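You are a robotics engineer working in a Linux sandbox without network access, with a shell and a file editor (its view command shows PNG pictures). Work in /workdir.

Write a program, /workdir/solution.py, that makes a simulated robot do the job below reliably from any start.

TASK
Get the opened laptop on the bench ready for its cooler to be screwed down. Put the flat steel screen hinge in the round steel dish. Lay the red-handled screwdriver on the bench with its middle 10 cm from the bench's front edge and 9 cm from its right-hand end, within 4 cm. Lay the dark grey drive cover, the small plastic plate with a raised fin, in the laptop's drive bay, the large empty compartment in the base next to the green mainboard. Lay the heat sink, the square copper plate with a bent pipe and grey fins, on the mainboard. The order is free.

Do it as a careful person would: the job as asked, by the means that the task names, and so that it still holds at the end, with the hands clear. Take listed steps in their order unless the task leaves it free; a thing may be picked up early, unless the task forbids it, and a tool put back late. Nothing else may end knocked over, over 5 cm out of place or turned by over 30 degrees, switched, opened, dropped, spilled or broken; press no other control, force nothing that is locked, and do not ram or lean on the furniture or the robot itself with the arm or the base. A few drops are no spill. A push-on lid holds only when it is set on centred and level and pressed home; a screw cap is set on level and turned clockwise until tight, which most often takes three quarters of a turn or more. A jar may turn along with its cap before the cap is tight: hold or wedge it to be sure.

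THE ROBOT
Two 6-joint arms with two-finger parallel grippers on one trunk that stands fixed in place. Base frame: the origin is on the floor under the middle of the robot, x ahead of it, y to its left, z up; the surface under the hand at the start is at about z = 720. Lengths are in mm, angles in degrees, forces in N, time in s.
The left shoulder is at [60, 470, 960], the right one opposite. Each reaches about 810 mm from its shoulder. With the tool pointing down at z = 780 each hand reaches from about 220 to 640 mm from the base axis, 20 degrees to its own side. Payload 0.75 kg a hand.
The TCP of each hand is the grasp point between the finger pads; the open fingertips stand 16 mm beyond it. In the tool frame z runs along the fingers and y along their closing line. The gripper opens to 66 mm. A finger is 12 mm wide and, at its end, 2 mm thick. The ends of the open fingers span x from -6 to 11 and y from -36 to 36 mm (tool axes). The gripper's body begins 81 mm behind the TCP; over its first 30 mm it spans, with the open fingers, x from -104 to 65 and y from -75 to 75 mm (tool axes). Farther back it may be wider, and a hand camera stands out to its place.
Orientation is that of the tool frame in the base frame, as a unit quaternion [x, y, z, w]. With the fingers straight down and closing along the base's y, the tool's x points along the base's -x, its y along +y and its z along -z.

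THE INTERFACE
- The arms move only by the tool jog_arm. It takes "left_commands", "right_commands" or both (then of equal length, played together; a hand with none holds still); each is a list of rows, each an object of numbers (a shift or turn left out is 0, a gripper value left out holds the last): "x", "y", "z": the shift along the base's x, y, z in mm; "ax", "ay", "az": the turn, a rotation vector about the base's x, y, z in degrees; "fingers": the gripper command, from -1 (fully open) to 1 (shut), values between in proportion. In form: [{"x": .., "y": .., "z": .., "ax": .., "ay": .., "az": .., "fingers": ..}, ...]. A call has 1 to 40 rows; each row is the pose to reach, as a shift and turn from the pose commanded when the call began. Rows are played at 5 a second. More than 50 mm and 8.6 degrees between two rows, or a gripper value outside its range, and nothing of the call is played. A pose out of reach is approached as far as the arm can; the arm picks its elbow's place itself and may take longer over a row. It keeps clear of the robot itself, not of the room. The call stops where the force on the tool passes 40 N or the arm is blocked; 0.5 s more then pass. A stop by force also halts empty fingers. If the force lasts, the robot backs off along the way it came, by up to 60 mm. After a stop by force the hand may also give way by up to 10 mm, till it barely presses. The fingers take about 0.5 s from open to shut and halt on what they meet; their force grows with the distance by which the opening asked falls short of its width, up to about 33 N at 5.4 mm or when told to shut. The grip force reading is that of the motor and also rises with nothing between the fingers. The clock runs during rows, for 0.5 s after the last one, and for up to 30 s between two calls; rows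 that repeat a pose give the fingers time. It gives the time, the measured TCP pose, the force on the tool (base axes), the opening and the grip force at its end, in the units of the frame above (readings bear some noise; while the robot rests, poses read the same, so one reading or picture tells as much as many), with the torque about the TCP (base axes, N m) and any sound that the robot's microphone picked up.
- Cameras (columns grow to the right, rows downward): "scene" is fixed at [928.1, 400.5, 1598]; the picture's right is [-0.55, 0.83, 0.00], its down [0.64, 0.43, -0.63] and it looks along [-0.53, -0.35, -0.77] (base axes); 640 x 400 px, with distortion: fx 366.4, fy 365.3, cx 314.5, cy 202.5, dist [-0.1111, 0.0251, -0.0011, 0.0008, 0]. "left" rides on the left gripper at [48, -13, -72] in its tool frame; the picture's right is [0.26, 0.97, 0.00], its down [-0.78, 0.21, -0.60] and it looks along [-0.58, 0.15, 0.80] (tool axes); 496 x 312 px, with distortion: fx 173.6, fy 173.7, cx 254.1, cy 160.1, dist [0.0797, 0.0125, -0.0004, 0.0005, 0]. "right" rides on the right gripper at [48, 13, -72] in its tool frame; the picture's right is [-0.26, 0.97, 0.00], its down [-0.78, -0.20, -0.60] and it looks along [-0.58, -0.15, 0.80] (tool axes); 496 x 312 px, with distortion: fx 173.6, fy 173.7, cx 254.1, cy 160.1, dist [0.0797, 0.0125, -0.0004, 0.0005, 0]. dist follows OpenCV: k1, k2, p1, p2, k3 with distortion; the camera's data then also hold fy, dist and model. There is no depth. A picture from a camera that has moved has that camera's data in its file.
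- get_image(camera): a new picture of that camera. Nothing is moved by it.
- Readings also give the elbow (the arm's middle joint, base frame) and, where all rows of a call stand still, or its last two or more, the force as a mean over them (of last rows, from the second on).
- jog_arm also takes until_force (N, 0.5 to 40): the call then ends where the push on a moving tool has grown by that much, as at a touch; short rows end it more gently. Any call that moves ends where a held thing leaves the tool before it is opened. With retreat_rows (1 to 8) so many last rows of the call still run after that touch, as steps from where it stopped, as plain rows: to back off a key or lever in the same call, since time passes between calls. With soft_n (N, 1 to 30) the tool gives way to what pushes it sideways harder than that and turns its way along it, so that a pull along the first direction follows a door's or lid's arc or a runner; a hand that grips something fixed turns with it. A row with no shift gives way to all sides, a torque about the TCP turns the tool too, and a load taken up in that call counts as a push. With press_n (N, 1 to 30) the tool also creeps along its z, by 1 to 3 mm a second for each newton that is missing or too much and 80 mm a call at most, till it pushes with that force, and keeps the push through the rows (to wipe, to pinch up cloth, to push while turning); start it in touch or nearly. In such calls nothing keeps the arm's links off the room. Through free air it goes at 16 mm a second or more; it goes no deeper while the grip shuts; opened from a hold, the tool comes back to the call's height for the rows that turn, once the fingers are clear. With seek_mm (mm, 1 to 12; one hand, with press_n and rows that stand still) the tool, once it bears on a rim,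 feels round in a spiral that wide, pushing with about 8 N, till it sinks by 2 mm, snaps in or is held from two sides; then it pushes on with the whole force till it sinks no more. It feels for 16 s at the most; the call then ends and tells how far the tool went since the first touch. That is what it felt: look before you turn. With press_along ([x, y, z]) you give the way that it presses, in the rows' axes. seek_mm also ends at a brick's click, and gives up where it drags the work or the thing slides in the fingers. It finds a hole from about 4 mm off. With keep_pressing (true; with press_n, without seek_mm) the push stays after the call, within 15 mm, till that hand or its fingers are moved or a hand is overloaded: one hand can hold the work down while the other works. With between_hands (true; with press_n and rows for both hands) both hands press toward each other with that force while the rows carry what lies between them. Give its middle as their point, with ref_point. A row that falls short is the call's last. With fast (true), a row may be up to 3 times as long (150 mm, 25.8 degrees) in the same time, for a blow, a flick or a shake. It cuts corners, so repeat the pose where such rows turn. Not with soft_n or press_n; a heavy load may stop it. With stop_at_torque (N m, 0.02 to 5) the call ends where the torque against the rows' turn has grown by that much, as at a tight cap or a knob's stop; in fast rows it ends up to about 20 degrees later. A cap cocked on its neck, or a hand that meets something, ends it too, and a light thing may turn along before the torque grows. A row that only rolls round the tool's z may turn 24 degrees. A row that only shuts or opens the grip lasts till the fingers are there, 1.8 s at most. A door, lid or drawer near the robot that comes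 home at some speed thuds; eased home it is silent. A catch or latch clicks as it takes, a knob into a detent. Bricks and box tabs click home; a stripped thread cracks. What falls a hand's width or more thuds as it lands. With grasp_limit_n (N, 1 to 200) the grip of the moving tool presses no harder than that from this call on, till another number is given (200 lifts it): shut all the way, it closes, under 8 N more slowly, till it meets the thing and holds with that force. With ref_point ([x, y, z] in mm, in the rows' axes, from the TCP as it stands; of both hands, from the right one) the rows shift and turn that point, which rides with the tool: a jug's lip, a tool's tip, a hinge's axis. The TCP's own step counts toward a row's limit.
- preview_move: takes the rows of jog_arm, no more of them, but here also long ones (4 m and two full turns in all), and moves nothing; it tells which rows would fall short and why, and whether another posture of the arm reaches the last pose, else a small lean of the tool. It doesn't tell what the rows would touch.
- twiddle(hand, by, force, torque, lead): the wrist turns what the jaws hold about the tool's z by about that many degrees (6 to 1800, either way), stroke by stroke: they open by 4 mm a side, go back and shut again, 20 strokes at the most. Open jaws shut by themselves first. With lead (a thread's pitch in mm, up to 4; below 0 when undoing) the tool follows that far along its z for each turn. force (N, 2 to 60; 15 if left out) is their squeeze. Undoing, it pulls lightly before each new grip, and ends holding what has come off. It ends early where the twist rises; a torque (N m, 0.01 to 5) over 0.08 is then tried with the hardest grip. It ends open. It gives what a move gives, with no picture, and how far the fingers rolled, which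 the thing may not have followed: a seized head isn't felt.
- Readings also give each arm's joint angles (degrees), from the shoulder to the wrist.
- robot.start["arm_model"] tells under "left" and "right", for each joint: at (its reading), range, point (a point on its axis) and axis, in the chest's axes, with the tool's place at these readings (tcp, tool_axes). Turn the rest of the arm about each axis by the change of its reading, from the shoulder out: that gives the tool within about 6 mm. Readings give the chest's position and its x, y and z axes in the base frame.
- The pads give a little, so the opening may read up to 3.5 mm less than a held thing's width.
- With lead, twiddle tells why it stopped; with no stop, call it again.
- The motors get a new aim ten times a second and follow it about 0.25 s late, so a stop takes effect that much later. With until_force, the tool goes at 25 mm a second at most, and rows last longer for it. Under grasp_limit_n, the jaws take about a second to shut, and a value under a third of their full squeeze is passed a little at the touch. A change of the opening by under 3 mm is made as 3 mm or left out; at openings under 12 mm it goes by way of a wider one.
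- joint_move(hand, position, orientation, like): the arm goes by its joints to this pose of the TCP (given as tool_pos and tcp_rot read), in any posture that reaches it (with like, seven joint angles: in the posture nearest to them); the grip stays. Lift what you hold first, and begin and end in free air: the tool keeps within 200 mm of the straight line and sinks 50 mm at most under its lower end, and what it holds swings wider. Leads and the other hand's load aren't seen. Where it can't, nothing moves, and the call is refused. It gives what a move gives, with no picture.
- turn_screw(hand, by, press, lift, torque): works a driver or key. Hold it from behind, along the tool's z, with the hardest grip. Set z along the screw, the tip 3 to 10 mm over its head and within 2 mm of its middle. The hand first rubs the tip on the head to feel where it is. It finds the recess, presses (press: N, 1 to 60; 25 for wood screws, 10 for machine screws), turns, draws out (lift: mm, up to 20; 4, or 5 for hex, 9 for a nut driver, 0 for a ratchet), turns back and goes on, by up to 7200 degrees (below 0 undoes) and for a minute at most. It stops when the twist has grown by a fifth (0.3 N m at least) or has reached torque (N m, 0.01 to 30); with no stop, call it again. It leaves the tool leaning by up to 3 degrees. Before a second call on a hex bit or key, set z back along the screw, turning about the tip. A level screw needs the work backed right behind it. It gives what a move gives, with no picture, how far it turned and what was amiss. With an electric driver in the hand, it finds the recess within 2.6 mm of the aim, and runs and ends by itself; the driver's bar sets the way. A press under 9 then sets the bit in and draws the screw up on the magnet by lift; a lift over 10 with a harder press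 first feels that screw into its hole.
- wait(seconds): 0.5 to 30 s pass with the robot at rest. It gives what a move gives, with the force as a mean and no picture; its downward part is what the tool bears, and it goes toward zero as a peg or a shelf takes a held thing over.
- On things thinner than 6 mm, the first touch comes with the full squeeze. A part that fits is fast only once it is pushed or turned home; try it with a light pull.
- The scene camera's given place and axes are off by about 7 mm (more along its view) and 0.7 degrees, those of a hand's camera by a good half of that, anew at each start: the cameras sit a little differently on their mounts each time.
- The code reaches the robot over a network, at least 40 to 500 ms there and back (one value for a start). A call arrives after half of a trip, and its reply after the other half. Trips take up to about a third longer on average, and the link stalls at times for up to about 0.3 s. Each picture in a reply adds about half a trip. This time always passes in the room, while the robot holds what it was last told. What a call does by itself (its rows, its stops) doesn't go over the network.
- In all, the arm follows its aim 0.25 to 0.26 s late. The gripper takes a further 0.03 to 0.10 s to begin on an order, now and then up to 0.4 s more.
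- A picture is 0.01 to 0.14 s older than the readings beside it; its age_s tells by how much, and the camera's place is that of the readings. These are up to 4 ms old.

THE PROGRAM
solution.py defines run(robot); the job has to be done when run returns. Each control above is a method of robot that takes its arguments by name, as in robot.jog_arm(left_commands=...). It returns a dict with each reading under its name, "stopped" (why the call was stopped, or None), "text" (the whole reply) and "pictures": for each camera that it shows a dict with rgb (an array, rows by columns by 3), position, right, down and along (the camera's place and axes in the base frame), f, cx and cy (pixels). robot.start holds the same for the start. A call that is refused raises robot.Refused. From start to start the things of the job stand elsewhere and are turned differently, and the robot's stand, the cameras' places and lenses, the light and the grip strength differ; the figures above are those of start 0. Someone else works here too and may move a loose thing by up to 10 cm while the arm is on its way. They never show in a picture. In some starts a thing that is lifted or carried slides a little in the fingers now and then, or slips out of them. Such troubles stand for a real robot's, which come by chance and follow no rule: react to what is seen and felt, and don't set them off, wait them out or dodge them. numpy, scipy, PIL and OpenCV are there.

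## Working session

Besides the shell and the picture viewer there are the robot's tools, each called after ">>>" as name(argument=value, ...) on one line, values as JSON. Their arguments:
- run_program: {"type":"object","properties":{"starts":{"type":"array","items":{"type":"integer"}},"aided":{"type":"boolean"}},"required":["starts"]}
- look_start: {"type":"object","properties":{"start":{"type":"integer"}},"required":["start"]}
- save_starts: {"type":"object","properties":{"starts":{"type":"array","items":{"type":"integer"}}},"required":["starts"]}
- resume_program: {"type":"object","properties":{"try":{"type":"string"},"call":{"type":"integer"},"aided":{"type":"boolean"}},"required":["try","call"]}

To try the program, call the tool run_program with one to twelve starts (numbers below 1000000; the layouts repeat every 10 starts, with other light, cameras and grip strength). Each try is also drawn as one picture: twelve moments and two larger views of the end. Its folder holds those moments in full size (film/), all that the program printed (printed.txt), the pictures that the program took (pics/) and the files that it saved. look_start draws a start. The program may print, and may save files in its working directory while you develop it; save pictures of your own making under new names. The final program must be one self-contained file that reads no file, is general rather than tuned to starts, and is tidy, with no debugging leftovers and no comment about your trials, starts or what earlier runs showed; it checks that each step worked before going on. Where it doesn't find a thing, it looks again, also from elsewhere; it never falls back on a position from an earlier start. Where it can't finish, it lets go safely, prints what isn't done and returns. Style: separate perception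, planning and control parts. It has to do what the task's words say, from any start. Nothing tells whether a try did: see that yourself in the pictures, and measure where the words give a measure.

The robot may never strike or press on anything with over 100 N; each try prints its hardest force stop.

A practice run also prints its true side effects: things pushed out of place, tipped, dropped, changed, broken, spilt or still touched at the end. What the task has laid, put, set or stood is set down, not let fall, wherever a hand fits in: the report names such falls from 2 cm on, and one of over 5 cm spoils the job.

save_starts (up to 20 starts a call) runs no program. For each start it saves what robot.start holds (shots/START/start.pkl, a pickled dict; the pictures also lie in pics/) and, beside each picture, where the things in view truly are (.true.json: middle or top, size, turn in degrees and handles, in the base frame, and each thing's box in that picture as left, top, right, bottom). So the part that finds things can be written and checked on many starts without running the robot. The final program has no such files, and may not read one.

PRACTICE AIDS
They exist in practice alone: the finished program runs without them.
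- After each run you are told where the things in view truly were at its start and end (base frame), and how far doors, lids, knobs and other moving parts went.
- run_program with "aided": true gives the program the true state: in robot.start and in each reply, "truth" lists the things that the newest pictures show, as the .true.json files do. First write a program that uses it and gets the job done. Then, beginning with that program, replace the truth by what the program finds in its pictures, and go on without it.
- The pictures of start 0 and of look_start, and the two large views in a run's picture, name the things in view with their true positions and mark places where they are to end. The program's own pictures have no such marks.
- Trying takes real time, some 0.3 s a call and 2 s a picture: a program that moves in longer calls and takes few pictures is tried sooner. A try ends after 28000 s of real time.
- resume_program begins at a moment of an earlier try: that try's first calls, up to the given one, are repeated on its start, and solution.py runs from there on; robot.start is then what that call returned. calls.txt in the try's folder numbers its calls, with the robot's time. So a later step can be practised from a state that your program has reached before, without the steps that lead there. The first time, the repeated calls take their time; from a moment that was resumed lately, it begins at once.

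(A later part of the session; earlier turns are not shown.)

```bash
cd /workdir/src; cat 00_head* 10_geometry* 20_shapes* 21_things* 22_room*
```

```text
"""Get the opened laptop ready for its cooler.

The hinge goes into the dish, the screwdriver to its place near the bench's corner, the drive
cover into the drive bay and the heat sink onto the mainboard.

Parts of this file: geometry, shapes of the things, perception, planning, control, the job.
Lengths are in mm and angles in degrees; a pose is a 4 x 4 matrix in the base frame.
"""
import copy
from contextlib import suppress
from dataclasses import astuple, dataclass, replace
from functools import cache, cached_property
from typing import NamedTuple

import cv2
import numpy as np
from scipy.optimize import least_squares
from scipy.spatial.transform import Rotation

HANDS = ("left", "right")
BENCH_Z = 720.0
HOVER = 50.0  # how high over its grasp or goal the hand stops to look
FINGER_GAP = 9.0  # the room on each side of a thing between the fingers that go round it


# ======================================================================================
# Geometry
# ======================================================================================

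def pose(position=(0, 0, 0), turn=(0, 0, 0)):
    """The pose with this position and rotation vector; rows of them give as many poses."""
    position, turn = np.broadcast_arrays(position, turn)
    result = np.tile(np.eye(4), turn.shape[:-1] + (1, 1))
    result[..., :3, :3] = Rotation.from_rotvec(np.radians(turn)).as_matrix()
    result[..., :3, 3] = position
    return result


def flat_pose(x, y, yaw, z=BENCH_Z):
    return pose((x, y, z), (0, 0, yaw))


def shifted(base, shift):
    """The pose moved along the base's axes."""
    return pose(shift) @ base


def raised(base, height):
    return shifted(base, (0, 0, height))


def levelled(frame, z):
    """The pose laid flat at this height."""
    return flat_pose(*frame[:2, 3], yaw_of(frame), z)


def apart(first, second):
    """How far two poses are from each other, seen from above."""
    return norm(first[..., :2, 3] - second[..., :2, 3])


def tilt_of(frame):
    return np.degrees(np.arccos(np.clip(frame[2, 2], -1, 1)))


def inverse(poses):
    return np.linalg.inv(poses)


def transform(frame, points):
    """The points in the base frame; with many frames, one set of points for each."""
    origin = frame[:3, 3] if frame.ndim == 2 else frame[:, None, :3, 3]
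    return np.asarray(points, float) @ np.swapaxes(frame[..., :3, :3], -1, -2) + origin


def turn_of(poses):
    return Rotation.from_matrix(poses[..., :3, :3]).as_rotvec(degrees=True)


def yaw_of(frame):
    return np.degrees(np.arctan2(frame[1, 0], frame[0, 0]))


def wrap(angle, period=360.0):
    return (angle + period / 2) % period - period / 2


def norm(vectors):
    return np.linalg.norm(vectors, axis=-1)


def at_height(points, z):
    """Points of the plane as points in space."""
    points = np.asarray(points, float)
    return np.concatenate([points, np.broadcast_to(z, points.shape[:-1])[..., None]], -1)


def tool_down(position, yaw=0.0, lean=0.0, roll=0.0):
    """A tool pose with the fingers down; lean tips them away from the hand's camera."""
    about_x, about_y, about_z = (np.multiply.outer(angle, axis)
                                 for angle, axis in zip((roll, 180 - lean, yaw), np.eye(3)))
    return pose(position, about_z) @ pose(turn=about_x) @ pose(turn=about_y)


class Chain:
    """The kinematics of one arm, for many postures at once."""

    MOVING = [0, 1, 3, 4, 5, 6]

    def __init__(self, model, chest):
        self.home = np.array(model["at"])[self.MOVING]
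        self.limits = np.array(model["range"])[self.MOVING]
        self.points = np.array(model["point"])[self.MOVING] + chest
        axes = np.array(model["axis"])[self.MOVING]
        self.axes = axes / norm(axes)[:, None]
        self.cross = np.cross(np.eye(3), self.axes[:, None])
        self.tool = pose(np.add(model["tcp"], chest))
        self.tool[:3, :3] = Rotation.from_matrix(np.transpose(model["tool_axes"])).as_matrix()

    def links(self, joints):
        """The tool's poses, and a point and the direction of each joint's axis."""
        angles = np.radians(np.atleast_2d(joints) - self.home)[..., None, None]
        steps = np.zeros(angles.shape[:2] + (4, 4))
        turns = (np.eye(3) + np.sin(angles) * self.cross
                 + (1 - np.cos(angles)) * (self.cross @ self.cross))
        steps[..., :3, :3] = turns
        steps[..., :3, 3] = self.points - (turns @ self.points[..., None])[..., 0]
        steps[..., 3, 3] = 1
        for joint in range(1, 6):
            steps[:, joint] = steps[:, joint - 1] @ steps[:, joint]
        points = (steps[..., :3, :3] @ self.points[..., None])[..., 0] + steps[..., :3, 3]
        axes = (steps[..., :3, :3] @ self.axes[..., None])[..., 0]
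        return steps[:, 5] @ self.tool, points, axes

    def forward(self, joints):
        tools = self.links(joints)[0]
        return tools[0] if np.ndim(joints) == 1 else tools

    def solve(self, targets, seed, free=np.ones(6, bool), lever=200.0):
        """The joint angles nearest to the seed for these poses, and what they miss them by.

        Only the free joints move; a turn counts as much as the shift it makes at the lever's end.
        """
        targets = np.reshape(targets, (-1, 4, 4))
        joints = np.broadcast_to(seed, (len(targets), 6)).astype(float)
        for _ in range(25):
            tools, points, axes = self.links(joints)
            twist = np.radians(turn_of(targets @ inverse(tools)))
            error = np.hstack([targets[:, :3, 3] - tools[:, :3, 3], lever * twist])
            if norm(error).max() < 0.01:
                break
            rates = np.concatenate([np.cross(axes, tools[:, None, :3, 3] - points), lever * axes], 2)
            rates *= free[:, None]
            normal = rates @ rates.transpose(0, 2, 1) + 20 * np.eye(6)
            step = np.degrees(np.linalg.solve(normal, rates @ error[..., None])[..., 0])
            joints = joints + step / np.maximum(1, np.abs(step).max(1, keepdims=True) / 25)
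        return joints, norm(error)

    def posture(self, targets):
        """The same, in the arm's usual posture with the elbow up and the fingers down."""
        targets = np.reshape(targets, (-1, 4, 4))
        seeds = np.tile(self.home, (len(targets), 1))
        bearings = [np.degrees(np.arctan2(*(place - self.points[0]).T[1::-1]))
                    for place in (targets[:, :3, 3], self.tool[:3, 3])]
        seeds[:, 0] += (bearings[0] - bearings[1]) * np.sign(self.axes[0, 2])
        turn = targets @ inverse(self.forward(seeds))
        seeds[:, 5] += np.degrees(np.arctan2(turn[:, 1, 0], turn[:, 0, 0])) * np.sign(self.axes[5, 2])
        joints, misses = self.solve(targets, seeds)
        return wrap(joints), misses

    def line(self, start, end, step):
        """Postures on the way: the TCP goes straight and eases in, the hand turns with the joints."""
        first, last = self.forward([start, end])[:, :3, 3]
        count = max(int(1.25 * max(norm(last - first) / step, np.abs(end - start).max() / 7)) + 1, 4)
        shares = np.arange(1, count + 1)[:, None] / count
        shares = (shares + np.sin(shares * np.pi / 2) ** 2) / 2
        seeds = start + shares * (end - start)
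        poses = self.forward(seeds)
        poses[:, :3, 3] = first + shares * (last - first)
        return self.solve(poses, seeds)[0]


def combinations(*choices):
    """For each of the choices, its value in every combination of them."""
    return [grid.ravel() for grid in np.meshgrid(*choices)]


def convex_order(points):
    """The indices of the corners of these points' hull in the plane, anticlockwise."""
    return cv2.convexHull(np.float32(points), returnPoints=False)[:, 0]


def rectangle(x, y, size_x, size_y):
    return np.array([(-1, -1), (1, -1), (1, 1), (-1, 1)]) * (size_x / 2, size_y / 2) + (x, y)


def circle(radius, count=24):
    angles = np.linspace(0, 2 * np.pi, count, endpoint=False)
    return radius * np.stack([np.cos(angles), np.sin(angles)], -1)


def prism(outline, bottom, top):
    return np.vstack([at_height(outline, bottom), at_height(outline, top)])


def rod(start, end, radius, end_radius=None):
    """A round bar that is not upright."""
    side = np.cross(np.subtract(end, start), (0, 0, 1))
    up = np.cross(side, np.subtract(end, start))
    ring = circle(1, 8) @ np.array([side / norm(side), up / norm(up)])
    return np.vstack([start + radius * ring, end + (end_radius or radius) * ring])


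@dataclass
class Block:
    """A box about its frame's origin, with its sides pushed out by the rounding."""
    frame: np.ndarray
    size: tuple
    rounding: float = 0.0

    def on(self, base):
        return Block(base @ self.frame, self.size, self.rounding)

    @property
    def corners(self):
        x, y, z = self.size
        return transform(self.frame, prism(rectangle(0, 0, x, y), -z / 2, z / 2))

    def beside(self, points):
        """The distance from the sides alone; below zero over, under or in the block."""
        beyond = np.abs(transform(inverse(self.frame), points)[..., :2]) - np.divide(self.size[:2], 2)
        return norm(np.maximum(beyond, 0)) + np.minimum(beyond.max(-1), 0) - self.rounding

    def distance(self, points, hollow=False):
        """The distance from the block; if it is hollow, from its thin side walls."""
        flat = np.abs(self.beside(points)) if hollow else self.beside(points)
        up = np.abs((points - self.frame[:3, 3]) @ self.frame[:3, 2]) - self.size[2] / 2
        return np.hypot(np.maximum(flat, 0), np.maximum(up, 0)) + np.minimum(np.maximum(flat, up), 0)


# ======================================================================================
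# Shapes of the things
# ======================================================================================

# The laptop's frame lies on the bench under the middle of its base, x towards the screen.
LAPTOP_BASE = Block(pose((0, 0, 12)), (251, 340, 24))
LAPTOP_LID = Block(pose((190, 0, 110), (0, 34, 0)), (14, 344, 228))
BAY = Block(pose((-18, 98, 13)), (96, 116, 20))
START_BUTTON = Block(pose((55, -19, 18)), (14, 14, 8))
BOARD_Z, BAY_Z = 15.5, 3.0
BOARD_OUTLINE = np.array([
    (68, 61), (64.2, -30), (57, -87.5), (47.5, -95), (43.5, -107.5), (47.5, -121.2), (57.5, -128),
    (58.2, -148.2), (25, -149.5), (24.5, -163), (14, -163), (14, -153), (-105, -153), (-105, -163),
    (-121, -163), (-121, -54), (-56.2, -50.8), (-39.5, -31.2), (-38, 29), (30.5, 29.5), (32, 40),
    (41.2, 42), (43, 61)])
SOCKET_OUTLINE = np.array([
    (4.7, -88), (4.7, -140), (-4.7, -140), (-8.8, -134.2), (-26.5, -134.2), (-30.5, -140),
    (-40, -140), (-40, -88), (-30.5, -88), (-26.5, -94.2), (-8.8, -94.2), (-4.7, -88)])
SOCKET_WINDOW = (-17.9, -113.9, 22.2, 24.5)
STEEL_STRIP = (90, 50.6, 42, 161)
# Landmarks: x, y and height above the board, and for the dark patches their size.
DARK_PATCHES = np.array([
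    (38.6, -9.7, 0.2, 12, 12), (3.5, 8, 0.3, 14.5, 14), (-23.8, -11.9, 0.5, 6, 20),
    (-25.6, -38.5, 0.3, 6, 6), (-40.7, -58, 0.2, 7, 18), (20.5, -30, 0.2, 6.5, 5),
    (46.7, -66.1, 0, 6, 6), (36.7, -138, -0.5, 7, 7), (50.8, -142.3, -0.7, 5.5, 5.5),
    (-44.4, -132.1, 0, 8, 6), (-77.7, -70, 0.3, 8.5, 9), (-95.4, -139.9, 0, 10, 9),
    (56.4, 32.2, 0.3, 6, 6), (91.2, 121.5, 1.3, 9.5, 10), (104.8, 67.8, 0.6, 3.5, 8.5),
    (73.9, 56.5, 0.7, 2.5, 7.5)])
COPPER_RINGS = np.array([
    (49.4, 50.2, 0.2), (-50.7, -84, -0.2), (-113.9, -59.9, 0.1), (-111.6, -155.8, -0.6)])
SCREW_BOSSES = np.array([
    (38.2, 163.3, -1.2), (48.4, 105.5, -1.8), (-110.2, 147.2, -0.6), (-110, 82.1, -1.1),
    (-114.2, 24.2, -1.6)])
SOCKET_HOLES = np.array([
    (-0.2, -88, 0.7), (-0.2, -139.9, 0.4), (-35.5, -88, 0.8), (-35.5, -140, 0.4)])

# The bench's frame lies at its front right corner; behind its front strip it is not free.
BENCH_FIXTURES = (Block(pose((381, 16, 90)), (40, 40, 180)), Block(pose((383, 881, 90)), (40, 40, 180)),
                  Block(pose((545, 745, 35)), (310, 290, 70)))
ROBOT_SLAB = Block(pose((0, 0, 813)), (370, 1220, 42))

class Tint(NamedTuple):
    """What sets a part off from its ground, and limits to the redness and darkness of both."""
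    redder: float = 0.0
    darker: float = 0.0
    brighter: float = 0.0
    least_red: float = -9.0
    lightest: float = -9.0
    darkest: float = 9.0
    darkest_ground: float = 9.0


RED, COPPER = Tint(redder=0.7, least_red=0.6), Tint(2, 0, 0.7, least_red=0.25)
DARK, GREY, PLASTIC = Tint(darker=1), Tint(1, 1.5, lightest=0.3), Tint(darker=1.3, lightest=0.2, darkest=3.5)
STEEL, STEEL_ON_GREEN = Tint(0, 2, 2, -0.4, darkest=2), Tint(1.3, 0, 0.6, -0.6, darkest=1.5)
DARK_ON_LIGHT = Tint(darker=1.5, least_red=-0.4, lightest=0.6, darkest_ground=1.3)


@dataclass
class Part:
    """A convex body, its tint, and how much its outline counts."""
    corners: np.ndarray
    tint: Tint
    weight: float = 1.0


@dataclass
class Grip:
    """Where the fingertips go in a thing's frame, the tool's yaw, and the thing's width there.

    On letting go the fingers open by the gap on each side.
    """
    point: tuple
    yaw: float
    width: float
    gap: float = FINGER_GAP
    is_round: bool = False
    cost: float = 0.0

    @property
    def loose(self):
        return self.width + 2 * self.gap


@dataclass(eq=False)
class Thing:
    """Parts in a frame that lies under the thing's middle, and what helps to find them.

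    A match of the outline counts from the quality "sure" and the share "shown" on. Grain is the
    step of a search, and a hand's camera looks at the thing from the viewing distance. The window
    is a patch that shows where its outlines overlap, as a floor does through a rim. The face is a
    grid of points of one even tone. On the laptop and off it, a thing may have several looks.
    """
    name: str
    parts: list
    grips: tuple = ()
    sure: float = 0.52
    shown: float = 0.6
    grain: float = 3.0
    viewing: float = 220.0
    window: tuple = ()
    face: np.ndarray = None
    looks_on_laptop: tuple = ()
    looks_off_laptop: tuple = ()
    is_round: bool = False

    def looks(self, height):
        return (self.looks_on_laptop if height in (BOARD_Z, BAY_Z) else self.looks_off_laptop) or (self,)

    @property
    def all_looks(self):
        return [*self.looks_on_laptop, *self.looks_off_laptop] or [self]

    @cached_property
    def corners(self):
        return np.vstack([part.corners for part in self.parts])

    def bodies(self, place):
        return [transform(place, part.corners) for part in self.parts]

    @cached_property
    def block(self):
        low, high = self.corners.min(0), self.corners.max(0)
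        if self.is_round:
            return Block(pose((low + high) / 2), (0, 0, high[2]), high[0])
        return Block(pose((low + high) / 2), tuple(high - low))


def hinge():
    def either_side_up(steel, barrel, weight, **limits):
        parts = [Part(rod((2.8, 22.2, 3.6), (2.8, 12, 3.6), 3.1), barrel, weight),
                 Part(rod((2.8, 12, 3.6), (2.8, 4.1, 3.6), 1.8), steel),
                 *(Part(prism(leaf, 0.5, 1.7), steel) for leaf in leaves)]
        turned = [replace(part, corners=(5.6, 0, 7.2) + part.corners * (-1, 1, -1)) for part in parts]
        return [Thing("hinge", side, grain=1.5, **limits) for side in (parts, turned)]

    leaves = ([(32.7, 15), (21.7, -22.4), (10.8, -12.7), (13.6, 1.2), (17.6, 6.5), (27.3, 14.4)],
              [(17.6, 6.5), (13.6, 1.2), (4.8, 3.8), (5.8, 7.3)],
              [(-0.1, 21.8), (-0.1, 11.3), (-12.9, 9.6), (-19.5, 16.5), (-13.9, 21.8)],
              [(-12.9, 9.6), (-14.8, -1.8), (-25.8, -1.8), (-27.9, 8.5), (-19.5, 16.5)],
              [(-19.5, 16.5), (-21, 8.5), (-32.9, 8.5), (-32.9, 16.5)])
    on_green = either_side_up(STEEL_ON_GREEN, GREY, 2)
    # Steel on grey may be lost in glare, so there the dark barrel counts most.
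    on_grey = either_side_up(STEEL._replace(darkest_ground=1.5), DARK_ON_LIGHT, 12, sure=0.4, shown=0.85)
    return Thing("hinge", on_green[0].parts, (Grip((2, 13.1, 2), 0, 18.3),), viewing=175,
                 looks_on_laptop=on_green, looks_off_laptop=on_grey)


def drive_cover():
    foot, flange = rectangle(-8.8, -31, 81.3, 3), rectangle(6, -28.3, 88, 8.5)
    parts = [Part(prism(rectangle(-8.8, 0, 81.3, 65), 0, 2.5), PLASTIC),
             Part(np.vstack([at_height(foot, 0), prism(flange, 23, 26)]), PLASTIC)]
    face = at_height(np.moveaxis(np.mgrid[-43:27:5, -26:27:5], 0, -1), 2.5)
    grips = tuple(Grip((x, -28.3, 11), 0, 8.5, cost=cost) for x, cost in ((-3, 0), (-33, 6), (22, 6)))
    return Thing("drive cover", parts, grips, sure=0.58, face=face)


def heat_sink():
    bends = at_height([(-9, -34), (21, -33.5), (34, -31), (42, -25.5), (46.5, -15), (48.5, 3)], 3.5)
    parts = [Part(prism(rectangle(-31.5, -34.5, 45, 45), 0, 5), COPPER),
             Part(prism(rectangle(49, 30, 28, 54), 0, 12), GREY)]
    parts += [Part(rod(start, end, 3.2), COPPER) for start, end in zip(bends, bends[1:])]
    grips = (Grip((49, 14, 1.5), 90, 28), Grip((-22, -34.5, -1), 0, 45, cost=15),
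             Grip((15, -33.5, -1), 0, 6.4, is_round=True, cost=15))
    return Thing("heat sink", parts, grips)


def screwdriver():
    sections = [(0.5, 6), (6, 7.5), (18, 5.3), (32, 9.3), (66, 9.3), (73, 5)]
    parts = [Part(rod((x0, 0, 9.3), (x1, 0, 9.3), r0, r1), RED)
             for (x0, r0), (x1, r1) in zip(sections, sections[1:])]
    parts.append(Part(rod((-72, 0, 8), (0.5, 0, 9), 2), DARK))
    grips = tuple(Grip((x, 0, 0.5), 0, width, gap=5, is_round=True, cost=cost)
                  for x, width, cost in ((40, 18, 0), (60, 18, 8), (12, 13, 15), (-25, 4, 35)))
    return Thing("screwdriver", parts, grips)


DISH_FLOOR = 14.5


def screw_dish():
    def ring(radius, z):
        return at_height(circle(radius, 36), z)

    bowl = Part(np.vstack([ring(52, 0), ring(65, DISH_FLOOR), ring(74.5, 42)]), STEEL)
    window = [Part(ring(62.5, DISH_FLOOR), STEEL), Part(ring(70, 42), STEEL)]
    grips = tuple(Grip((x, y, 31), np.degrees(np.arctan2(y, x)) + 90, 5) for x, y in circle(71, 12))
    return Thing("dish", [bowl], grips, viewing=250, window=window, is_round=True)


HINGE, COVER, SINK, SCREWDRIVER, DISH = hinge(), drive_cover(), heat_sink(), screwdriver(), screw_dish()

# A finger in the tool's frame, with y counted from its pad.
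FINGER = np.array([(-2.3, 0, 16), (-2.3, 2.7, 16), (7.3, 0, 16), (7.3, 2.7, 16), (-29.3, 7.5, -58),
                   (-17.3, 34.8, -58), (24.3, 7.5, -58), (22.3, 34.8, -58)])
KNUCKLE = rod((21.9, 6.6, -51.4), (21.9, 47.8, -51.4), 7)
FINGERTIP = np.array([2.5, 0, 16])
FULL_OPENING = 66.0


def both_fingers(part, opening):
    return [(part + (0, opening / 2, 0)) * (1, side, 1) for side in (-1, 1)]


# Balls that cover the hand: the middle in the tool's frame, the radius, and the finger it rides on.
HAND_BALLS = np.array([
    (2.5, 2, 11, 5.5, 1), (1.5, 5, 0, 9, 1), (1, 9, -14, 13, 1), (0, 14, -32, 19, 1), (-2, 22, -55, 27, 1),
    (-1, 20, -87, 33, 0), (-14, 55, -90, 23, 0), (12, 55, -90, 23, 0), (50, 13, -80, 21, 0), (-60, 0, -115, 32, 0),
    (-92, 0, -115, 32, 0), (0, 0, -125, 36, 0), (0, 0, -165, 36, 0), (0, 0, -205, 40, 0)])
HAND_BALLS = np.unique(np.vstack([HAND_BALLS, HAND_BALLS * (1, -1, 1, 1, -1)]), axis=0)


class Room:
    """Where the laptop, the bench and the loose things are, as far as that is known."""

    def __init__(self, laptop):
        self.laptop, self.bench, self.dish_home, self.places = laptop, None, None, {}

    def heights(self, points, thing=None):
        """How high over the bench a thing lies whose middle is over these points."""
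        heights = np.where(BAY.on(self.laptop).beside(points) < 0, BAY_Z,
                           BOARD_Z * (LAPTOP_BASE.on(self.laptop).beside(points) < 0))
        if thing is DISH or DISH not in self.places:
            return heights
        return np.where(DISH.block.on(self.places[DISH]).beside(points) < -12, DISH_FLOOR, heights)

    def laid(self, thing, place):
        """The thing's pose, lying flat on what is under this one."""
        return levelled(place, BENCH_Z + self.heights(place[:3, 3], thing))

    def is_askew(self, thing):
        return tilt_of(self.places[thing]) > 0.01

    def may_lie(self, thing, points):
        """Tells over which points a thing's middle can be."""
        possible = np.ones(points.shape[:-1], bool)
        if self.bench is not None:
            possible = transform(inverse(self.bench), points)[..., :2].min(-1) > 0
        return possible & (LAPTOP_BASE.on(self.laptop).beside(points) > 50) if thing is DISH else possible

    def fixed_blocks(self):
        """What the hands must never touch."""
        fixtures = [] if self.bench is None else [block.on(self.bench) for block in BENCH_FIXTURES]
        return [ROBOT_SLAB, LAPTOP_LID.on(self.laptop), START_BUTTON.on(self.laptop), *fixtures]

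    def distances(self, points, without=None, hollow=False):
        """How far points are from the fixed blocks, and from the low things but for one.

        If hollow, only the walls of the dish, the laptop's base and its bay count.
        """
        blocks = {thing: thing.block.on(place) for thing, place in self.places.items() if thing is not without}
        low = [block.distance(points, hollow and thing is DISH) for thing, block in blocks.items()]
        low += [block.on(self.laptop).distance(points, hollow) for block in (LAPTOP_BASE, BAY)]
        fixed = [block.distance(points) for block in self.fixed_blocks()]
        return np.array([np.min(fixed, 0), np.min(low, 0)])
```

```bash
cd /workdir/src; cat 30_picture* 31_board* 32_outline*
```

```text
# ======================================================================================
# Perception: pictures
# ======================================================================================

def camera_frame(data):
    frame = pose(data["position"])
    axes = np.transpose([data["right"], data["down"], data["along"]])
    frame[:3, :3] = Rotation.from_matrix(axes).as_matrix()
    return frame


def white_balanced(rgb):
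    """The picture without the colour cast that its nearly grey pixels share."""
    rgb = np.asarray(rgb, np.float32)
    casts = (rgb + 1) / (rgb + 1).mean(2, keepdims=True)
    grey = (np.abs(casts - 1).max(2) < 0.2) & (rgb.min(2) > 50) & (rgb.max(2) < 245)
    cast = np.median(np.vstack([casts[grey], np.ones((1, 3), np.float32)]), axis=0)
    return np.minimum(rgb / cast, 255 / cast.max())


class Picture:
    """One picture with its camera's place, which the calibration may put right."""

    def __init__(self, data, hand=None, joints=None):
        self.rgb = white_balanced(data["rgb"])
        self.focal = np.array([data["f"], data.get("fy", data["f"])])
        self.centre = np.array([data["cx"], data["cy"]])
        self.dist = np.array(data.get("dist", np.zeros(5)), float)
        self.frame = camera_frame(data)
        self.hand, self.joints = hand, joints
        self.clear = np.ones(self.rgb.shape[:2], np.float32)
        red, green, _ = np.moveaxis(self.rgb, -1, 0)
        light = np.log(self.rgb.mean(2) + 15)
        redness, darkness = 6 * (red - green) / (red + green + 30), 2.5 * (np.percentile(light, 80) - light)
        self.tints = np.dstack([redness, darkness]).astype(np.float32)

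    def lens(self, local):
        """The pixels of points given in the camera's own axes."""
        depth = np.maximum(local[..., 2], 1.0)
        x, y = local[..., 0] / depth, local[..., 1] / depth
        k1, k2, p1, p2, k3 = self.dist
        r2 = np.minimum(x * x + y * y, 3.0)
        gain = 1 + r2 * (k1 + r2 * (k2 + r2 * k3))
        u = x * gain + 2 * p1 * x * y + p2 * (r2 + 2 * x * x)
        v = y * gain + p1 * (r2 + 2 * y * y) + 2 * p2 * x * y
        return np.stack([u, v], -1) * self.focal + self.centre

    def project(self, points):
        return self.lens((points - self.frame[:3, 3]) @ self.frame[:3, :3])

    def hide(self, body, margin=2):
        """Marks what a convex body in the base frame covers as not in view."""
        local = transform(inverse(self.frame), body)
        ahead, behind = local[local[:, 2] >= 5, None], local[local[:, 2] < 5]
        cuts = ahead + (behind - ahead) * (ahead[..., 2:] - 5) / (ahead[..., 2:] - behind[:, 2:])
        local = np.vstack([ahead[:, 0], cuts.reshape(-1, 3)])
        if len(local) < 3:
            return
        corners = local[convex_order(local[:, :2] / local[:, 2:])]
        rim = np.linspace(corners, np.roll(corners, -1, 0), 30, axis=1).reshape(-1, 3)
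        pixels = np.clip(self.lens(rim), -30000, 30000).round().astype(np.int32)
        cv2.fillPoly(self.clear, [pixels], 0)
        cv2.polylines(self.clear, [pixels], True, 0, 2 * margin)

    def without(self, bodies):
        """A copy in which these bodies are hidden, too."""
        picture = copy.copy(self)
        picture.clear = self.clear.copy()
        for body in bodies:
            picture.hide(body)
        return picture

    def read(self, image, pixels):
        """The image's values at these pixels; zero beyond its border."""
        grid = pixels.reshape(-1, pixels.shape[-2], 2).astype(np.float32)
        values = cv2.remap(image, grid, None, cv2.INTER_LINEAR)
        return values.reshape(pixels.shape[:-1] + image.shape[2:])

    def sample(self, points, image=None):
        """The colours at these points in space, and whether they are in view."""
        pixels = self.project(points)
        seen = self.read(self.clear, pixels) > 0.99
        return self.read(self.rgb if image is None else image, pixels), seen

    def sharpness(self, points):
        """Pixels per mm on a level surface at these points."""
        depth = np.maximum((points - self.frame[:3, 3]) @ self.frame[:3, 2], 1.0)
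        return self.focal[0] * np.sqrt(np.abs(self.frame[2, 3] - points[..., 2]) / depth ** 3)


def plane_grid(frame, half_x, half_y, step):
    """Points on the frame's xy plane: rows follow its x and columns its y."""
    xs, ys = (np.arange(-int(half / step), int(half / step) + 1) * step for half in (half_x, half_y))
    return transform(frame, at_height(np.stack(np.meshgrid(xs, ys, indexing="ij"), -1), 0.0))


class Drawing:
    """A square top view that is drawn in mm about its middle."""

    def __init__(self, half, step, channels=()):
        self.step, self.middle = step, int(half / step)
        self.image = np.zeros((2 * self.middle + 1,) * 2 + channels, np.uint8)

    def polygon(self, outline, colour):
        pixels = (np.asarray(outline)[:, 1::-1] / self.step + self.middle) * 16
        cv2.fillPoly(self.image, [pixels.round().astype(np.int32)], colour, shift=4)

    def box(self, x, y, size_x, size_y, colour):
        self.polygon(rectangle(x, y, size_x, size_y), colour)

    def disc(self, x, y, radius, colour):
        self.polygon(circle(radius) + (x, y), colour)


def ramp(values, low, high):
    return np.clip((values - low) / (high - low), 0, 1).astype(np.float32)


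def greenness(rgb):
    red, green, blue = np.moveaxis(rgb, -1, 0)
    return ramp((green - red) / (green + 15), 0.05, 0.18) * ramp(blue / (green + 1), 0.3, 0.45)


def peak(scores):
    """The row and column of the highest score, finer than a pixel, or None at the border."""
    row, column = np.unravel_index(np.argmax(scores), scores.shape)
    if not (0 < row < scores.shape[0] - 1 and 0 < column < scores.shape[1] - 1):
        return None
    lines = scores[row - 1:row + 2, column], scores[row, column - 1:column + 2]
    return np.add((row, column), [(a - c) / (2 * (a - 2 * b + c) - 1e-9) for a, b, c in lines])


# ======================================================================================
# Perception: the mainboard as a reference, and the arms' calibration
# ======================================================================================

def draw_board(step):
    green, dark, copper, steel = (60, 150, 95), (50, 50, 55), (225, 175, 130), (220, 225, 230)
    drawing = Drawing(180, step, (3,))
    drawing.image[:] = 30
    drawing.polygon(BOARD_OUTLINE, green)
    drawing.box(*STEEL_STRIP, (150, 150, 140))
    drawing.polygon(SOCKET_OUTLINE, steel)
    drawing.box(*SOCKET_WINDOW, green)
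    drawing.box(-113, -155.5, 16, 15, (200, 150, 110))
    for x, y, _, size_x, size_y in DARK_PATCHES:
        drawing.box(x, y, size_x, size_y, dark)
    for spots, outer, inner, rim, core in ((COPPER_RINGS, 4.5, 1.5, copper, dark),
                                           (SCREW_BOSSES, 4, 1.3, (170, 165, 145), dark),
                                           (SOCKET_HOLES, 4.8, 2.2, steel, green)):
        for x, y, _ in spots:
            drawing.disc(x, y, outer, rim)
            drawing.disc(x, y, inner, core)
    return drawing


class BoardFinder:
    """Finds the mainboard by its green shape and then by its chips, rings and holes."""

    COARSE = 3.0

    def __init__(self):
        drawing = draw_board(0.25)
        self.image = cv2.GaussianBlur(drawing.image.astype(np.float32), (0, 0), 3)
        self.marks = np.vstack([DARK_PATCHES[:, :3], COPPER_RINGS, SCREW_BOSSES, SOCKET_HOLES,
                                [SOCKET_WINDOW[:2] + (0.6,)]]) + (0, 0, BOARD_Z)
        rounds = len(self.marks) - len(DARK_PATCHES) - 1
        sizes = np.r_[DARK_PATCHES[:, 3:].max(1), np.full(rounds, 9), max(SOCKET_WINDOW[2:])]
        self.patches = [self.colours(plane_grid(pose(mark), size / 2 + 3, size / 2 + 3, 1))
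                        for mark, size in zip(self.marks, sizes)]

    def colours(self, points):
        """What the bare laptop looks like at these points of its own frame."""
        pixels = (points[..., 1::-1] + 180) * 4
        return cv2.remap(self.image, pixels.astype(np.float32), None, cv2.INTER_LINEAR)

    def outline_match(self, picture, guess, reach, turns):
        """The laptop's pose at which the board's shape covers the most green, and that share."""
        board = guess @ pose((0, 0, BOARD_Z))
        grid = plane_grid(board, 180 + reach, 180 + reach, self.COARSE)
        colours, seen = picture.sample(grid)
        evidence = (2 * greenness(colours) - 1) * seen
        best = (-np.inf, guess)
        for turn in turns:
            local = plane_grid(pose(turn=(0, 0, -turn)), 180, 180, self.COARSE)
            green = greenness(self.colours(local))
            shape = green - 0.5 * (cv2.dilate(green, np.ones((9, 9))) - green)
            scores = cv2.matchTemplate(evidence.astype(np.float32), shape, cv2.TM_CCORR)
            spot = np.unravel_index(np.argmax(scores), scores.shape)
            shift = (np.array(spot) - (np.array(scores.shape) - 1) / 2) * self.COARSE
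            if scores.max() / green.sum() > best[0]:
                best = (scores.max() / green.sum(), guess @ flat_pose(*shift, turn, 0))
        return best[1], best[0]

    def landmarks(self, picture, laptop, reach):
        """The indices and pixels of the landmarks that show near their expected places."""
        found, pixels = [], []
        for index, (mark, patch) in enumerate(zip(self.marks, self.patches)):
            frame = laptop @ pose(mark)
            half = len(patch) // 2 + reach
            colours, seen = picture.sample(plane_grid(frame, half, half, 1))
            if picture.sharpness(frame[:3, 3]) < 0.4 or not seen[reach:-reach, reach:-reach].all():
                continue
            scores = cv2.matchTemplate(colours, patch, cv2.TM_CCOEFF_NORMED)
            spot = peak(scores)
            if spot is not None and scores.max() > 0.6:
                found.append(index)
                pixels.append(picture.project(transform(frame, [*(spot - reach), 0])))
        return np.array(found, int), np.reshape(pixels, (-1, 2))

    def measure(self, picture, laptop):
        """Points of the laptop's frame and their pixels, or None where too little shows."""
        for coarse in (False, True):
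            guess = laptop
            if coarse:
                guess = self.outline_match(picture, laptop, 90, np.arange(-12, 13, 3))[0]
            for reach in (9, 6, 3):
                found, pixels = self.landmarks(picture, guess, reach)
                if len(found) < 6:
                    break
                guess, misses = self.fit(picture, guess, self.marks[found], pixels)
            else:
                good = misses < 1.2
                if good.sum() >= 7 and good.mean() > 0.7:
                    return self.marks[found[good]], pixels[good]
        return None

    @staticmethod
    def fit(picture, laptop, points, pixels):
        """Where the laptop seems to lie, if the camera's place is taken as it is."""
        def moved(change):
            return picture.frame @ pose(change[:3], change[3:]) @ inverse(picture.frame) @ laptop

        def misses(change):
            return picture.project(transform(moved(change), points)) - pixels

        def residuals(change):
            return np.r_[misses(change).ravel(), change[:3] / 40, change[3:] / 10]

        change = np.zeros(6)
        for scale in (4.0, 0.7):
            change = least_squares(residuals, change, loss="cauchy", f_scale=scale, max_nfev=20).x
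        return moved(change), norm(misses(change))


# ======================================================================================
# Perception: things by their outlines
# ======================================================================================

class Outline:
    """Points on a thing's outline as seen from the eye, in its own frame; thin parts weigh less."""

    def __init__(self, thing, eye, spacing):
        view = self.view_axes(eye, thing.corners.mean(0))

        def flat(points):
            local = (points - eye) @ view
            return local[:, :2] / local[:, 2:]

        rows = []
        for parts, overlap in ((thing.parts, False), (thing.window, True)):
            hulls = [part.corners[convex_order(flat(part.corners))] for part in parts]
            for hull, part in zip(hulls, parts):
                points, normals = self.along_edges(hull, eye, spacing)
                shown = np.ones(len(points), bool)
                for other in hulls:
                    if other is not hull:
                        shown &= inside(flat(other), flat(points + 0.8 * normals)) == overlap
                depth = -np.einsum("pck,pk->pc", part.corners - points[:, None], normals).min(1) / 2
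                tints, weights = np.tile(part.tint, (len(points), 1)), np.clip(depth / 6, 0.3, 1)
                rows.append(np.c_[points, normals, tints, depth, weights * part.weight][shown])
        self.points, self.normals, self.tints, self.depth, weights = np.hsplit(np.vstack(rows), [3, 6, -2, -1])
        self.weights, self.distance = weights[:, 0], norm(eye)

    @staticmethod
    def view_axes(eye, middle):
        along = (middle - eye) / norm(middle - eye)
        right = np.cross(np.eye(3)[np.argmin(np.abs(along))], along)
        right /= norm(right)
        return np.transpose([right, np.cross(along, right), along])

    @staticmethod
    def along_edges(hull, eye, spacing):
        """Evenly spread points on a closed line, and their outward normals across the view."""
        edges = np.roll(hull, -1, 0) - hull
        normals = np.cross(edges, hull - eye)
        lengths = norm(normals) / norm(hull - eye)
        marks = np.arange(spacing / 2, lengths.sum(), spacing)
        edge = np.searchsorted(np.cumsum(lengths), marks)
        share = 1 - (np.cumsum(lengths)[edge] - marks) / lengths[edge]
        return hull[edge] + share[:, None] * edges[edge], normals[edge] / norm(normals[edge])[:, None]

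    def inner(self, gap):
        return self.points - np.minimum(gap, self.depth) * self.normals

    def contrast(self, picture, places, gap):
        """For each pose, the sum of the contrasts across the outline and the points in view."""
        gap = max(gap, 1.1 * self.distance / picture.focal[0])
        (inner, inner_seen), (outer, outer_seen) = (
            picture.sample(transform(places, side), picture.tints)
            for side in (self.inner(gap), self.points + gap * self.normals))
        seen = (inner_seen & outer_seen) * self.weights
        return (tint_contrast(inner, outer, self.tints.T) * seen).sum(-1), seen.sum(-1)


def tint_contrast(inner, outer, tint):
    """How well redness and darkness on both sides of an outline bear out a tint: up to 1."""
    tint, redness, darkness = Tint(*tint), inner[..., 0], inner[..., 1]
    redder, darker = redness - outer[..., 0], darkness - outer[..., 1]
    steps = [np.where(weight > 0, np.float32(weight) * step, -0.5)
             for weight, step in zip(tint, (redder, darker, -darker))]
    # Glare makes red things pale.
    within = ((redness - np.minimum(darkness, 0) > tint.least_red) & (darkness > tint.lightest)
              & (darkness < tint.darkest) & (outer[..., 1] < tint.darkest_ground))
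    return np.where(within, np.tanh(np.maximum(np.maximum(*steps[:2]), steps[2])), -0.2)


def inside(polygon, points):
    """Which points lie in an anticlockwise convex polygon."""
    edges, offsets = np.roll(polygon, -1, 0) - polygon, points[:, None] - polygon
    return (edges[:, 0] * offsets[..., 1] > edges[:, 1] * offsets[..., 0]).all(1)


@dataclass
class Sighting:
    """A pose, the mean contrast along its outline there, and the share of that which is in view."""
    look: Thing
    place: np.ndarray
    quality: float
    share: float

    @property
    def score(self):
        return self.quality * self.share + 0.3 * (1 - self.share)

    def counts(self, of_quality=1.0, of_share=1.0):
        return self.quality > of_quality * self.look.sure and self.share > of_share * self.look.shown


def best_of(sightings):
    return max(sightings, key=lambda seen: seen.score, default=None)


def refine(thing, pictures, place, spread, spacing=2.5, pull=0.002):
    """The best pose near the given one; spread is the doubt along and about the thing's axes."""
    def match(places, guess, gap):
        outlines = [Outline(thing, transform(inverse(guess), picture.frame[:3, 3]), spacing)
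                    for picture in pictures]
        sums, counts = np.sum([outline.contrast(picture, places, gap)
                               for outline, picture in zip(outlines, pictures)], 0)
        total = sum(outline.weights.sum() for outline in outlines)
        return Sighting(thing, guess, sums / np.maximum(counts, 1), counts / total)

    random = np.random.default_rng(0)
    spread = np.asarray(spread, float)
    mean, shape, guess = np.zeros(6), np.eye(6), place
    for gap in spread[:3].max() * 0.62 ** np.arange(8):
        draws = mean + random.normal(size=(140, 6)) @ shape.T * (spread > 0)
        scores = match(place @ pose(*np.hsplit(draws * spread, 2)), guess, gap).score
        best = draws[np.argsort(pull * (draws ** 2).sum(1) - scores)[:14]]
        shape = np.linalg.cholesky(0.8 * (best - mean).T @ (best - mean) / 14 + 0.15 * shape @ shape.T)
        mean = best.mean(0)
        guess = place @ pose(*np.split(mean * spread, 2))
    sighting = match(guess, guess, 1.0)
    if thing.face is not None:
        sighting.quality -= np.mean([unevenness(picture, transform(guess, thing.face)) for picture in pictures])
    return sighting


def refine_flat(thing, picture, place):
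    return refine(thing, [picture], place, (thing.grain, thing.grain, 0, 0, 0, 0 if thing.is_round else 4))


def refine_tilted(thing, pictures, place, doubt):
    return refine(thing, pictures, place, doubt * np.array([5, 5, 7, 10, 10, 5]), 4 * doubt)


def unevenness(picture, grid):
    """The share of a grid's points that differ in tone from their neighbours, beyond a few."""
    tints, seen = picture.sample(grid, picture.tints)
    steps = [np.diff(np.where(seen, tints[..., 1], np.nan), axis=axis).ravel() for axis in (0, 1)]
    steps = np.abs(np.concatenate(steps))
    return max((steps > 0.35).sum() / (np.isfinite(steps).sum() + 1) - 0.1, 0)


def search(thing, picture, area, half_x, half_y, allowed, count=3):
    """The likeliest poses of a thing that lies flat in a rectangle on the area's xy plane.

    The function "allowed" tells for points of the plane whether the thing's middle may be there.
    """
    step, gap = thing.grain, 1.3 * thing.grain
    margin = int(1.3 * norm(thing.corners).max() / step)
    eye = transform(inverse(area), picture.frame[:3, 3])

    @cache
    def layer(height):
        grid = plane_grid(area @ pose((0, 0, height)), half_x + margin * step, half_y + margin * step, step)
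        return grid, *picture.sample(grid, picture.tints)

    @cache
    def edges(height, tint, direction):
        grid, inner, inner_seen = layer(height)
        beside = grid + area[:3, :2] @ circle(2 * gap, 12)[direction]
        outer, outer_seen = picture.sample(beside, picture.tints)
        return np.where(inner_seen & outer_seen, tint_contrast(inner, outer, tint), 0.15)

    rows, columns = np.array(layer(0)[0].shape[:2]) - 2 * margin
    yaws = np.zeros(1) if thing.is_round else np.arange(0, 360, 7.5)
    scores = np.zeros((len(yaws), rows, columns), np.float32)
    for score, yaw in zip(scores, yaws):
        turn = pose(turn=(0, 0, yaw))
        outline = Outline(thing, transform(inverse(turn), eye), 2.2 * step)
        points, normals = transform(turn, outline.inner(gap)), transform(turn, outline.normals)
        heights = 20 * np.round(points[:, 2:] / 20)
        points += (heights - points[:, 2:]) * eye / eye[2]
        offsets = np.clip(np.round(points / step).astype(int) + margin, 0, 2 * margin)
        directions = np.round(np.arctan2(normals[:, 1], normals[:, 0]) * 6 / np.pi).astype(int) % 12
        for index, (row, column, _) in enumerate(offsets):
            contrast = edges(heights[index, 0], tuple(outline.tints[index]), directions[index])
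            score += np.float32(outline.weights[index]) * contrast[row:row + rows, column:column + columns]
        score /= outline.weights.sum()
    scores[:, ~allowed(layer(0)[0][margin:-margin, margin:-margin])] = -np.inf
    places = []
    while len(places) < count and scores.max() > 0.2:
        index, row, column = np.unravel_index(np.argmax(scores), scores.shape)
        places.append(area @ flat_pose((row - rows // 2) * step, (column - columns // 2) * step, yaws[index], 0))
        similar = np.abs(wrap(yaws - yaws[index])) < 40
        scores[similar, max(row - 10, 0):row + 11, max(column - 10, 0):column + 11] = -np.inf
    return places
```

```bash
cd /workdir/src; cat 33_calib* 34_bench* 35_eyes*
```

```text
# ======================================================================================
# Perception: the arms' calibration
# ======================================================================================

class Calibration:
    """The joints' offsets, the hand cameras' mounts and the laptop's pose that fit all views."""

    SPREAD = np.array([1.5, 0.8, 0.8, 3, 1.5, 3, 0.3, 0.3, 0.4, 0.4, 0.4, 0.4])
    LAPTOP_SPREAD = np.array([20, 20, 3.0])

    def __init__(self, chains, mounts, laptop):
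        self.chains, self.given_mounts, self.mounts = chains, mounts, dict(mounts)
        self.errors = {hand: np.zeros(12) for hand in HANDS}
        self.laptop = laptop
        self.views = []

    def offsets(self, hand):
        return self.errors[hand][:6]

    def mount(self, hand, errors=None):
        errors = self.errors[hand] if errors is None else errors
        return pose(FINGERTIP + errors[6:9], errors[9:]) @ pose(-FINGERTIP) @ self.mounts[hand]

    def tool(self, hand, joints):
        return self.chains[hand].forward(joints + self.offsets(hand))

    def camera(self, hand, joints):
        return self.tool(hand, joints) @ self.mount(hand)

    def see_fingers(self, hand, pictures):
        """Shifts the camera's mount so that the open fingers lie where these pictures show them."""
        view = copy.copy(pictures[0])
        view.frame, view.clear = self.given_mounts[hand], np.ones_like(view.clear)
        view.tints = np.percentile([picture.tints for picture in pictures], 25, axis=0).astype(np.float32)
        fingers = Thing("fingers", [Part(finger, DARK) for finger in both_fingers(FINGER, FULL_OPENING)])
        outline = Outline(fingers, view.frame[:3, 3], 1.5)
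        outline.weights = 1.0 * (outline.points[:, 2] > -20)
        shift = np.zeros(3)
        for step, count in ((1.5, 8), (0.5, 4), (0.2, 3)):
            shifts = shift + step * np.mgrid[(slice(-count, count + 1),) * 3].reshape(3, -1).T
            shift = shifts[np.argmax(outline.contrast(view, pose(shifts), step)[0])]
        self.mounts[hand] = shifted(view.frame, -shift)

    def add_view(self, picture, points, pixels):
        self.views.append((picture, points, pixels))
        self.refit()

    def refit(self):
        first = self.laptop

        def residuals(values):
            laptop = first @ flat_pose(*values[24:], 0)
            parts = [values / np.r_[self.SPREAD, self.SPREAD, self.LAPTOP_SPREAD]]
            for hand, errors in zip(HANDS, values[:24].reshape(2, 12)):
                views = [view for view in self.views if view[0].hand == hand]
                if not views:
                    continue
                mount = self.mount(hand, errors)
                joints = np.array([picture.joints for picture, _, _ in views]) + errors[:6]
                into_camera = inverse(self.chains[hand].forward(joints) @ mount) @ laptop
                for (picture, points, pixels), frame in zip(views, into_camera):
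                    parts.append((picture.lens(transform(frame, points)) - pixels).ravel())
            return np.concatenate(parts)

        start = np.r_[self.errors["left"], self.errors["right"], 0, 0, 0]
        values = least_squares(residuals, start, loss="soft_l1", f_scale=2, max_nfev=25).x
        self.errors = dict(zip(HANDS, values[:24].reshape(2, 12)))
        self.laptop = first @ flat_pose(*values[24:], 0)


# ======================================================================================
# Perception: the bench's edges
# ======================================================================================

def edge_evidence(picture, strip, half_depth, half_length):
    """For each x of the strip: how clearly a plain surface begins there, and how much shows."""
    colours, seen = picture.sample(plane_grid(strip, half_depth + 14, half_length, 2))
    levels = np.log(colours + 15) * seen[..., None]
    levels, seen = (cv2.blur(np.float32(image), (11, 1)) for image in (levels, seen))
    rows = len(levels) - 14
    outer, inner, deeper, deepest = (levels[start:start + rows] for start in (5, 9, 11, 14))
    seen = np.min([seen[start:start + rows] for start in (5, 9, 14)], 0) > 0.99
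    uneven = np.maximum(norm(deeper - inner), norm(deepest - deeper))
    return (np.tanh((norm(outer - inner) - 2 * uneven).clip(0) / 0.06) * seen).sum(1), seen.sum(1)


def find_edge(pictures, strip, half_depth, half_length, turns=(0,)):
    """A frame on the straight edge that all views show at one place of the bench's plane.

    Lines on the floor lie far below that plane, so each view shows them elsewhere.
    """
    best = (0.0, strip)
    for turn in turns:
        frame = strip @ pose(turn=(0, 0, turn))
        sums, counts = np.moveaxis(
            [edge_evidence(picture, frame, half_depth, half_length) for picture in pictures], 1, 0)
        scores = (sums.sum(0) - sums.max(0)) / (counts.sum(0) - counts.max(0) + 40)
        scores = np.convolve(scores, [0.25, 0.5, 0.25], "same")
        if scores.max() > best[0]:
            best = (scores.max(), frame @ pose((2 * (np.argmax(scores) - len(scores) // 2), 0, 0)))
    return best[1], best[0]


# ======================================================================================
# Perception: what the job asks of the cameras
# ======================================================================================

class Eyes:
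    """Takes pictures with their cameras' places put right, and finds things in them."""

    def __init__(self, link, chains):
        self.link, self.board = link, BoardFinder()
        self.given_mounts = {hand: inverse(link.tool(hand)) @ camera_frame(link.start["pictures"][hand])
                             for hand in HANDS}
        self.calibration = Calibration(chains, self.given_mounts, None)
        self.room = Room(None)
        self.scene_laptop = None

    def take(self, camera):
        return self.link.call("get_image", camera=camera)["pictures"][camera]

    def laptop_in(self, data):
        place, share = self.board.outline_match(Picture(data), flat_pose(450, 50, 0), 300, np.arange(-24, 25, 2))
        return place if share > 0.45 else None

    def find_laptop(self, data):
        """Finds the laptop roughly in a picture; tells whether it did."""
        self.room.laptop = self.calibration.laptop = self.laptop_in(data)
        return self.room.laptop is not None

    def align_scene(self, data):
        """Notes where the scene camera sees the laptop."""
        seen = self.laptop_in(data)
        self.scene_laptop = self.room.laptop if seen is None else seen

    def scene_picture(self, data=None):
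        """A picture of the scene camera, whose place is put right by where it saw the laptop."""
        picture = Picture(data or self.take("scene"))
        picture.frame = self.calibration.laptop @ inverse(self.scene_laptop) @ picture.frame
        picture.hide(LAPTOP_LID.on(self.room.laptop).corners, 0)
        return picture

    def hand_picture(self, hand):
        data = self.take(hand)
        tool = camera_frame(data) @ inverse(self.given_mounts[hand])
        joints = self.calibration.chains[hand].solve(tool, self.link.joints(hand))[0][0]
        return self.place_picture(Picture(data, hand, joints))

    def place_picture(self, picture):
        """Gives a hand's picture its calibrated place and masks the fingers."""
        picture.frame = self.calibration.camera(picture.hand, picture.joints)
        picture.clear[:] = 1
        self.hide_fingers(picture, self.calibration.tool(picture.hand, picture.joints),
                          self.link.opening(picture.hand))
        picture.hide(LAPTOP_LID.on(self.room.laptop).corners, 0)
        return picture

    @staticmethod
    def hide_fingers(picture, tool, opening):
        for part in both_fingers(FINGER, opening) + both_fingers(KNUCKLE, opening):
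            picture.hide(transform(tool, part))

    def field_of_view(self, hand):
        """A picture in the tool's frame that tells what the hand's camera sees past open fingers."""
        picture = Picture(self.link.start["pictures"][hand])
        picture.frame = self.calibration.mount(hand)
        self.hide_fingers(picture, np.eye(4), FULL_OPENING)
        return picture

    def calibrate(self, pictures):
        """Learns from the newest of a hand's views of the mainboard; tells whether it showed."""
        picture = pictures[-1]
        if len(pictures) in (2, 4, 7):
            self.calibration.see_fingers(picture.hand, pictures)
        landmarks = self.board.measure(self.place_picture(picture), self.calibration.laptop)
        if landmarks is not None:
            self.calibration.add_view(picture, *landmarks)
            self.room.laptop = self.calibration.laptop
        return landmarks is not None

    def follow_laptop(self, picture):
        """Brings the laptop's place up to date where the mainboard shows."""
        first = self.room.laptop
        landmarks = self.board.measure(picture, first)
        if landmarks is not None:
            def misses(change):
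                points = transform(first @ flat_pose(*change, 0), landmarks[0])
                return (picture.project(points) - landmarks[1]).ravel()

            self.room.laptop = first @ flat_pose(*least_squares(misses, np.zeros(3)).x, 0)

    def find_bench(self, near, others):
        """Finds the bench's front right corner; tells whether both edges were clear.

        All pictures give the front edge's direction, those near the corner its place.
        """
        laptop = self.calibration.laptop
        near, others = ([self.place_picture(picture) for picture in group] for group in (near, others))
        # The front edge runs somewhere between the robot and the laptop.
        low, high = ROBOT_SLAB.size[0] / 2 - laptop[0, 3], -LAPTOP_BASE.size[0] / 2
        front, front_score = find_edge(near + others, laptop @ pose(((low + high) / 2, -200, 0)),
                                       (high - low) / 2, 400, np.arange(-6, 6.1, 0.5))
        end, end_score = find_edge(near, front @ flat_pose(180, -300, 90, 0), 300, 170)
        corner = find_edge(near, end @ flat_pose(110, 180, -90, 0), 10, 110)[0]
        if min(front_score, end_score) < 0.38:
            return False
        self.room.bench = corner @ pose((0, -110, 0))
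        return True

    def surface_view(self, thing, picture, height):
        """The picture as it counts for a thing at this height: on the bench, only the bench."""
        if height > 0:
            return picture
        others = [body for other, place in self.room.places.items() if other is not thing
                  and (thing, other) != (DISH, HINGE) for body in other.bodies(place)]
        return picture.without([LAPTOP_BASE.on(self.room.laptop).corners, *others])

    def candidates(self, thing, picture, centre, reach):
        """Sightings of a thing that lies flat on any surface within reach of a point."""
        grid = plane_grid(pose(centre), reach, reach, 5)
        grid = grid[self.room.may_lie(thing, grid)]
        heights, found = self.room.heights(grid, thing), []
        for height in np.unique(heights):
            def allowed(points):
                return self.room.may_lie(thing, points) & (self.room.heights(points, thing) == height)

            low, high = grid[heights == height, :2].min(0), grid[heights == height, :2].max(0)
            area = flat_pose(*(low + high) / 2, 0, BENCH_Z + height)
            view = self.surface_view(thing, picture, height)
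            found += [refine_flat(look, view, place) for look in thing.looks(height)
                      for place in search(look, view, area, *(high - low) / 2 + 5, allowed)]
        return found

    def recheck(self, thing, picture):
        """The sighting of a thing at its noted place."""
        place = self.room.places[thing]
        looks, height = thing.all_looks, self.room.heights(place[:3, 3], thing)
        if not self.room.is_askew(thing):
            looks, picture = thing.looks(height), self.surface_view(thing, picture, height)
        return best_of(refine_flat(look, picture, place) for look in looks)

    def find(self, thing, picture, centre, reach=130):
        """Notes and returns the place of a thing near a point, or None; its noted place is favoured."""
        noted = [self.recheck(thing, picture)] if thing in self.room.places else []
        found = [replace(seen, quality=seen.quality + 0.05) for seen in noted if seen.counts(0.85, 0.6)]
        if not any(seen.counts(1.3) or self.room.is_askew(thing) for seen in found):
            found += [seen for seen in self.candidates(thing, picture, centre, reach) if seen.counts()]
        if not found:
            return None
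        self.room.places[thing] = best_of(found).place
        return self.room.places[thing]

    def askew_sighting(self, thing, pictures, centre, reach=90):
        """The best sighting in all these pictures of a thing near a point, which may lie tilted."""
        starts = [(look, place) for picture in pictures for look in thing.all_looks for height in (6, 20)
                  for place in search(look, picture, flat_pose(*centre[:2], 0, BENCH_Z + height), reach, reach,
                                      lambda points: self.room.may_lie(thing, points), 2)]
        found = [refine_tilted(look, pictures, place, 1.0) for look, place in starts]
        found = sorted(found, key=lambda seen: -seen.score)[:3]
        return best_of(refine_tilted(seen.look, pictures, seen.place, 0.5) for seen in found)

    def is_gone(self, thing, picture):
        """Tells whether a picture shows a thing's noted place without it."""
        seen = self.recheck(thing, picture)
        return seen.share > 0.35 and not (seen.counts(0.8, 0) and apart(seen.place, self.room.places[thing]) < 10)

    def guesses(self, thing, picture):
        """Places on the bench where the scene camera may show the thing, the best first."""
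        picture = picture.without([LAPTOP_BASE.on(self.room.laptop).corners])
        found = [seen for y in (-350, 350) for seen in
                 self.candidates(thing, picture, transform(self.room.laptop, (30, y, 0)), 200)]
        return [seen.place for seen in sorted(found, key=lambda seen: -seen.score) if seen.counts(0.75, 0.7)]
```

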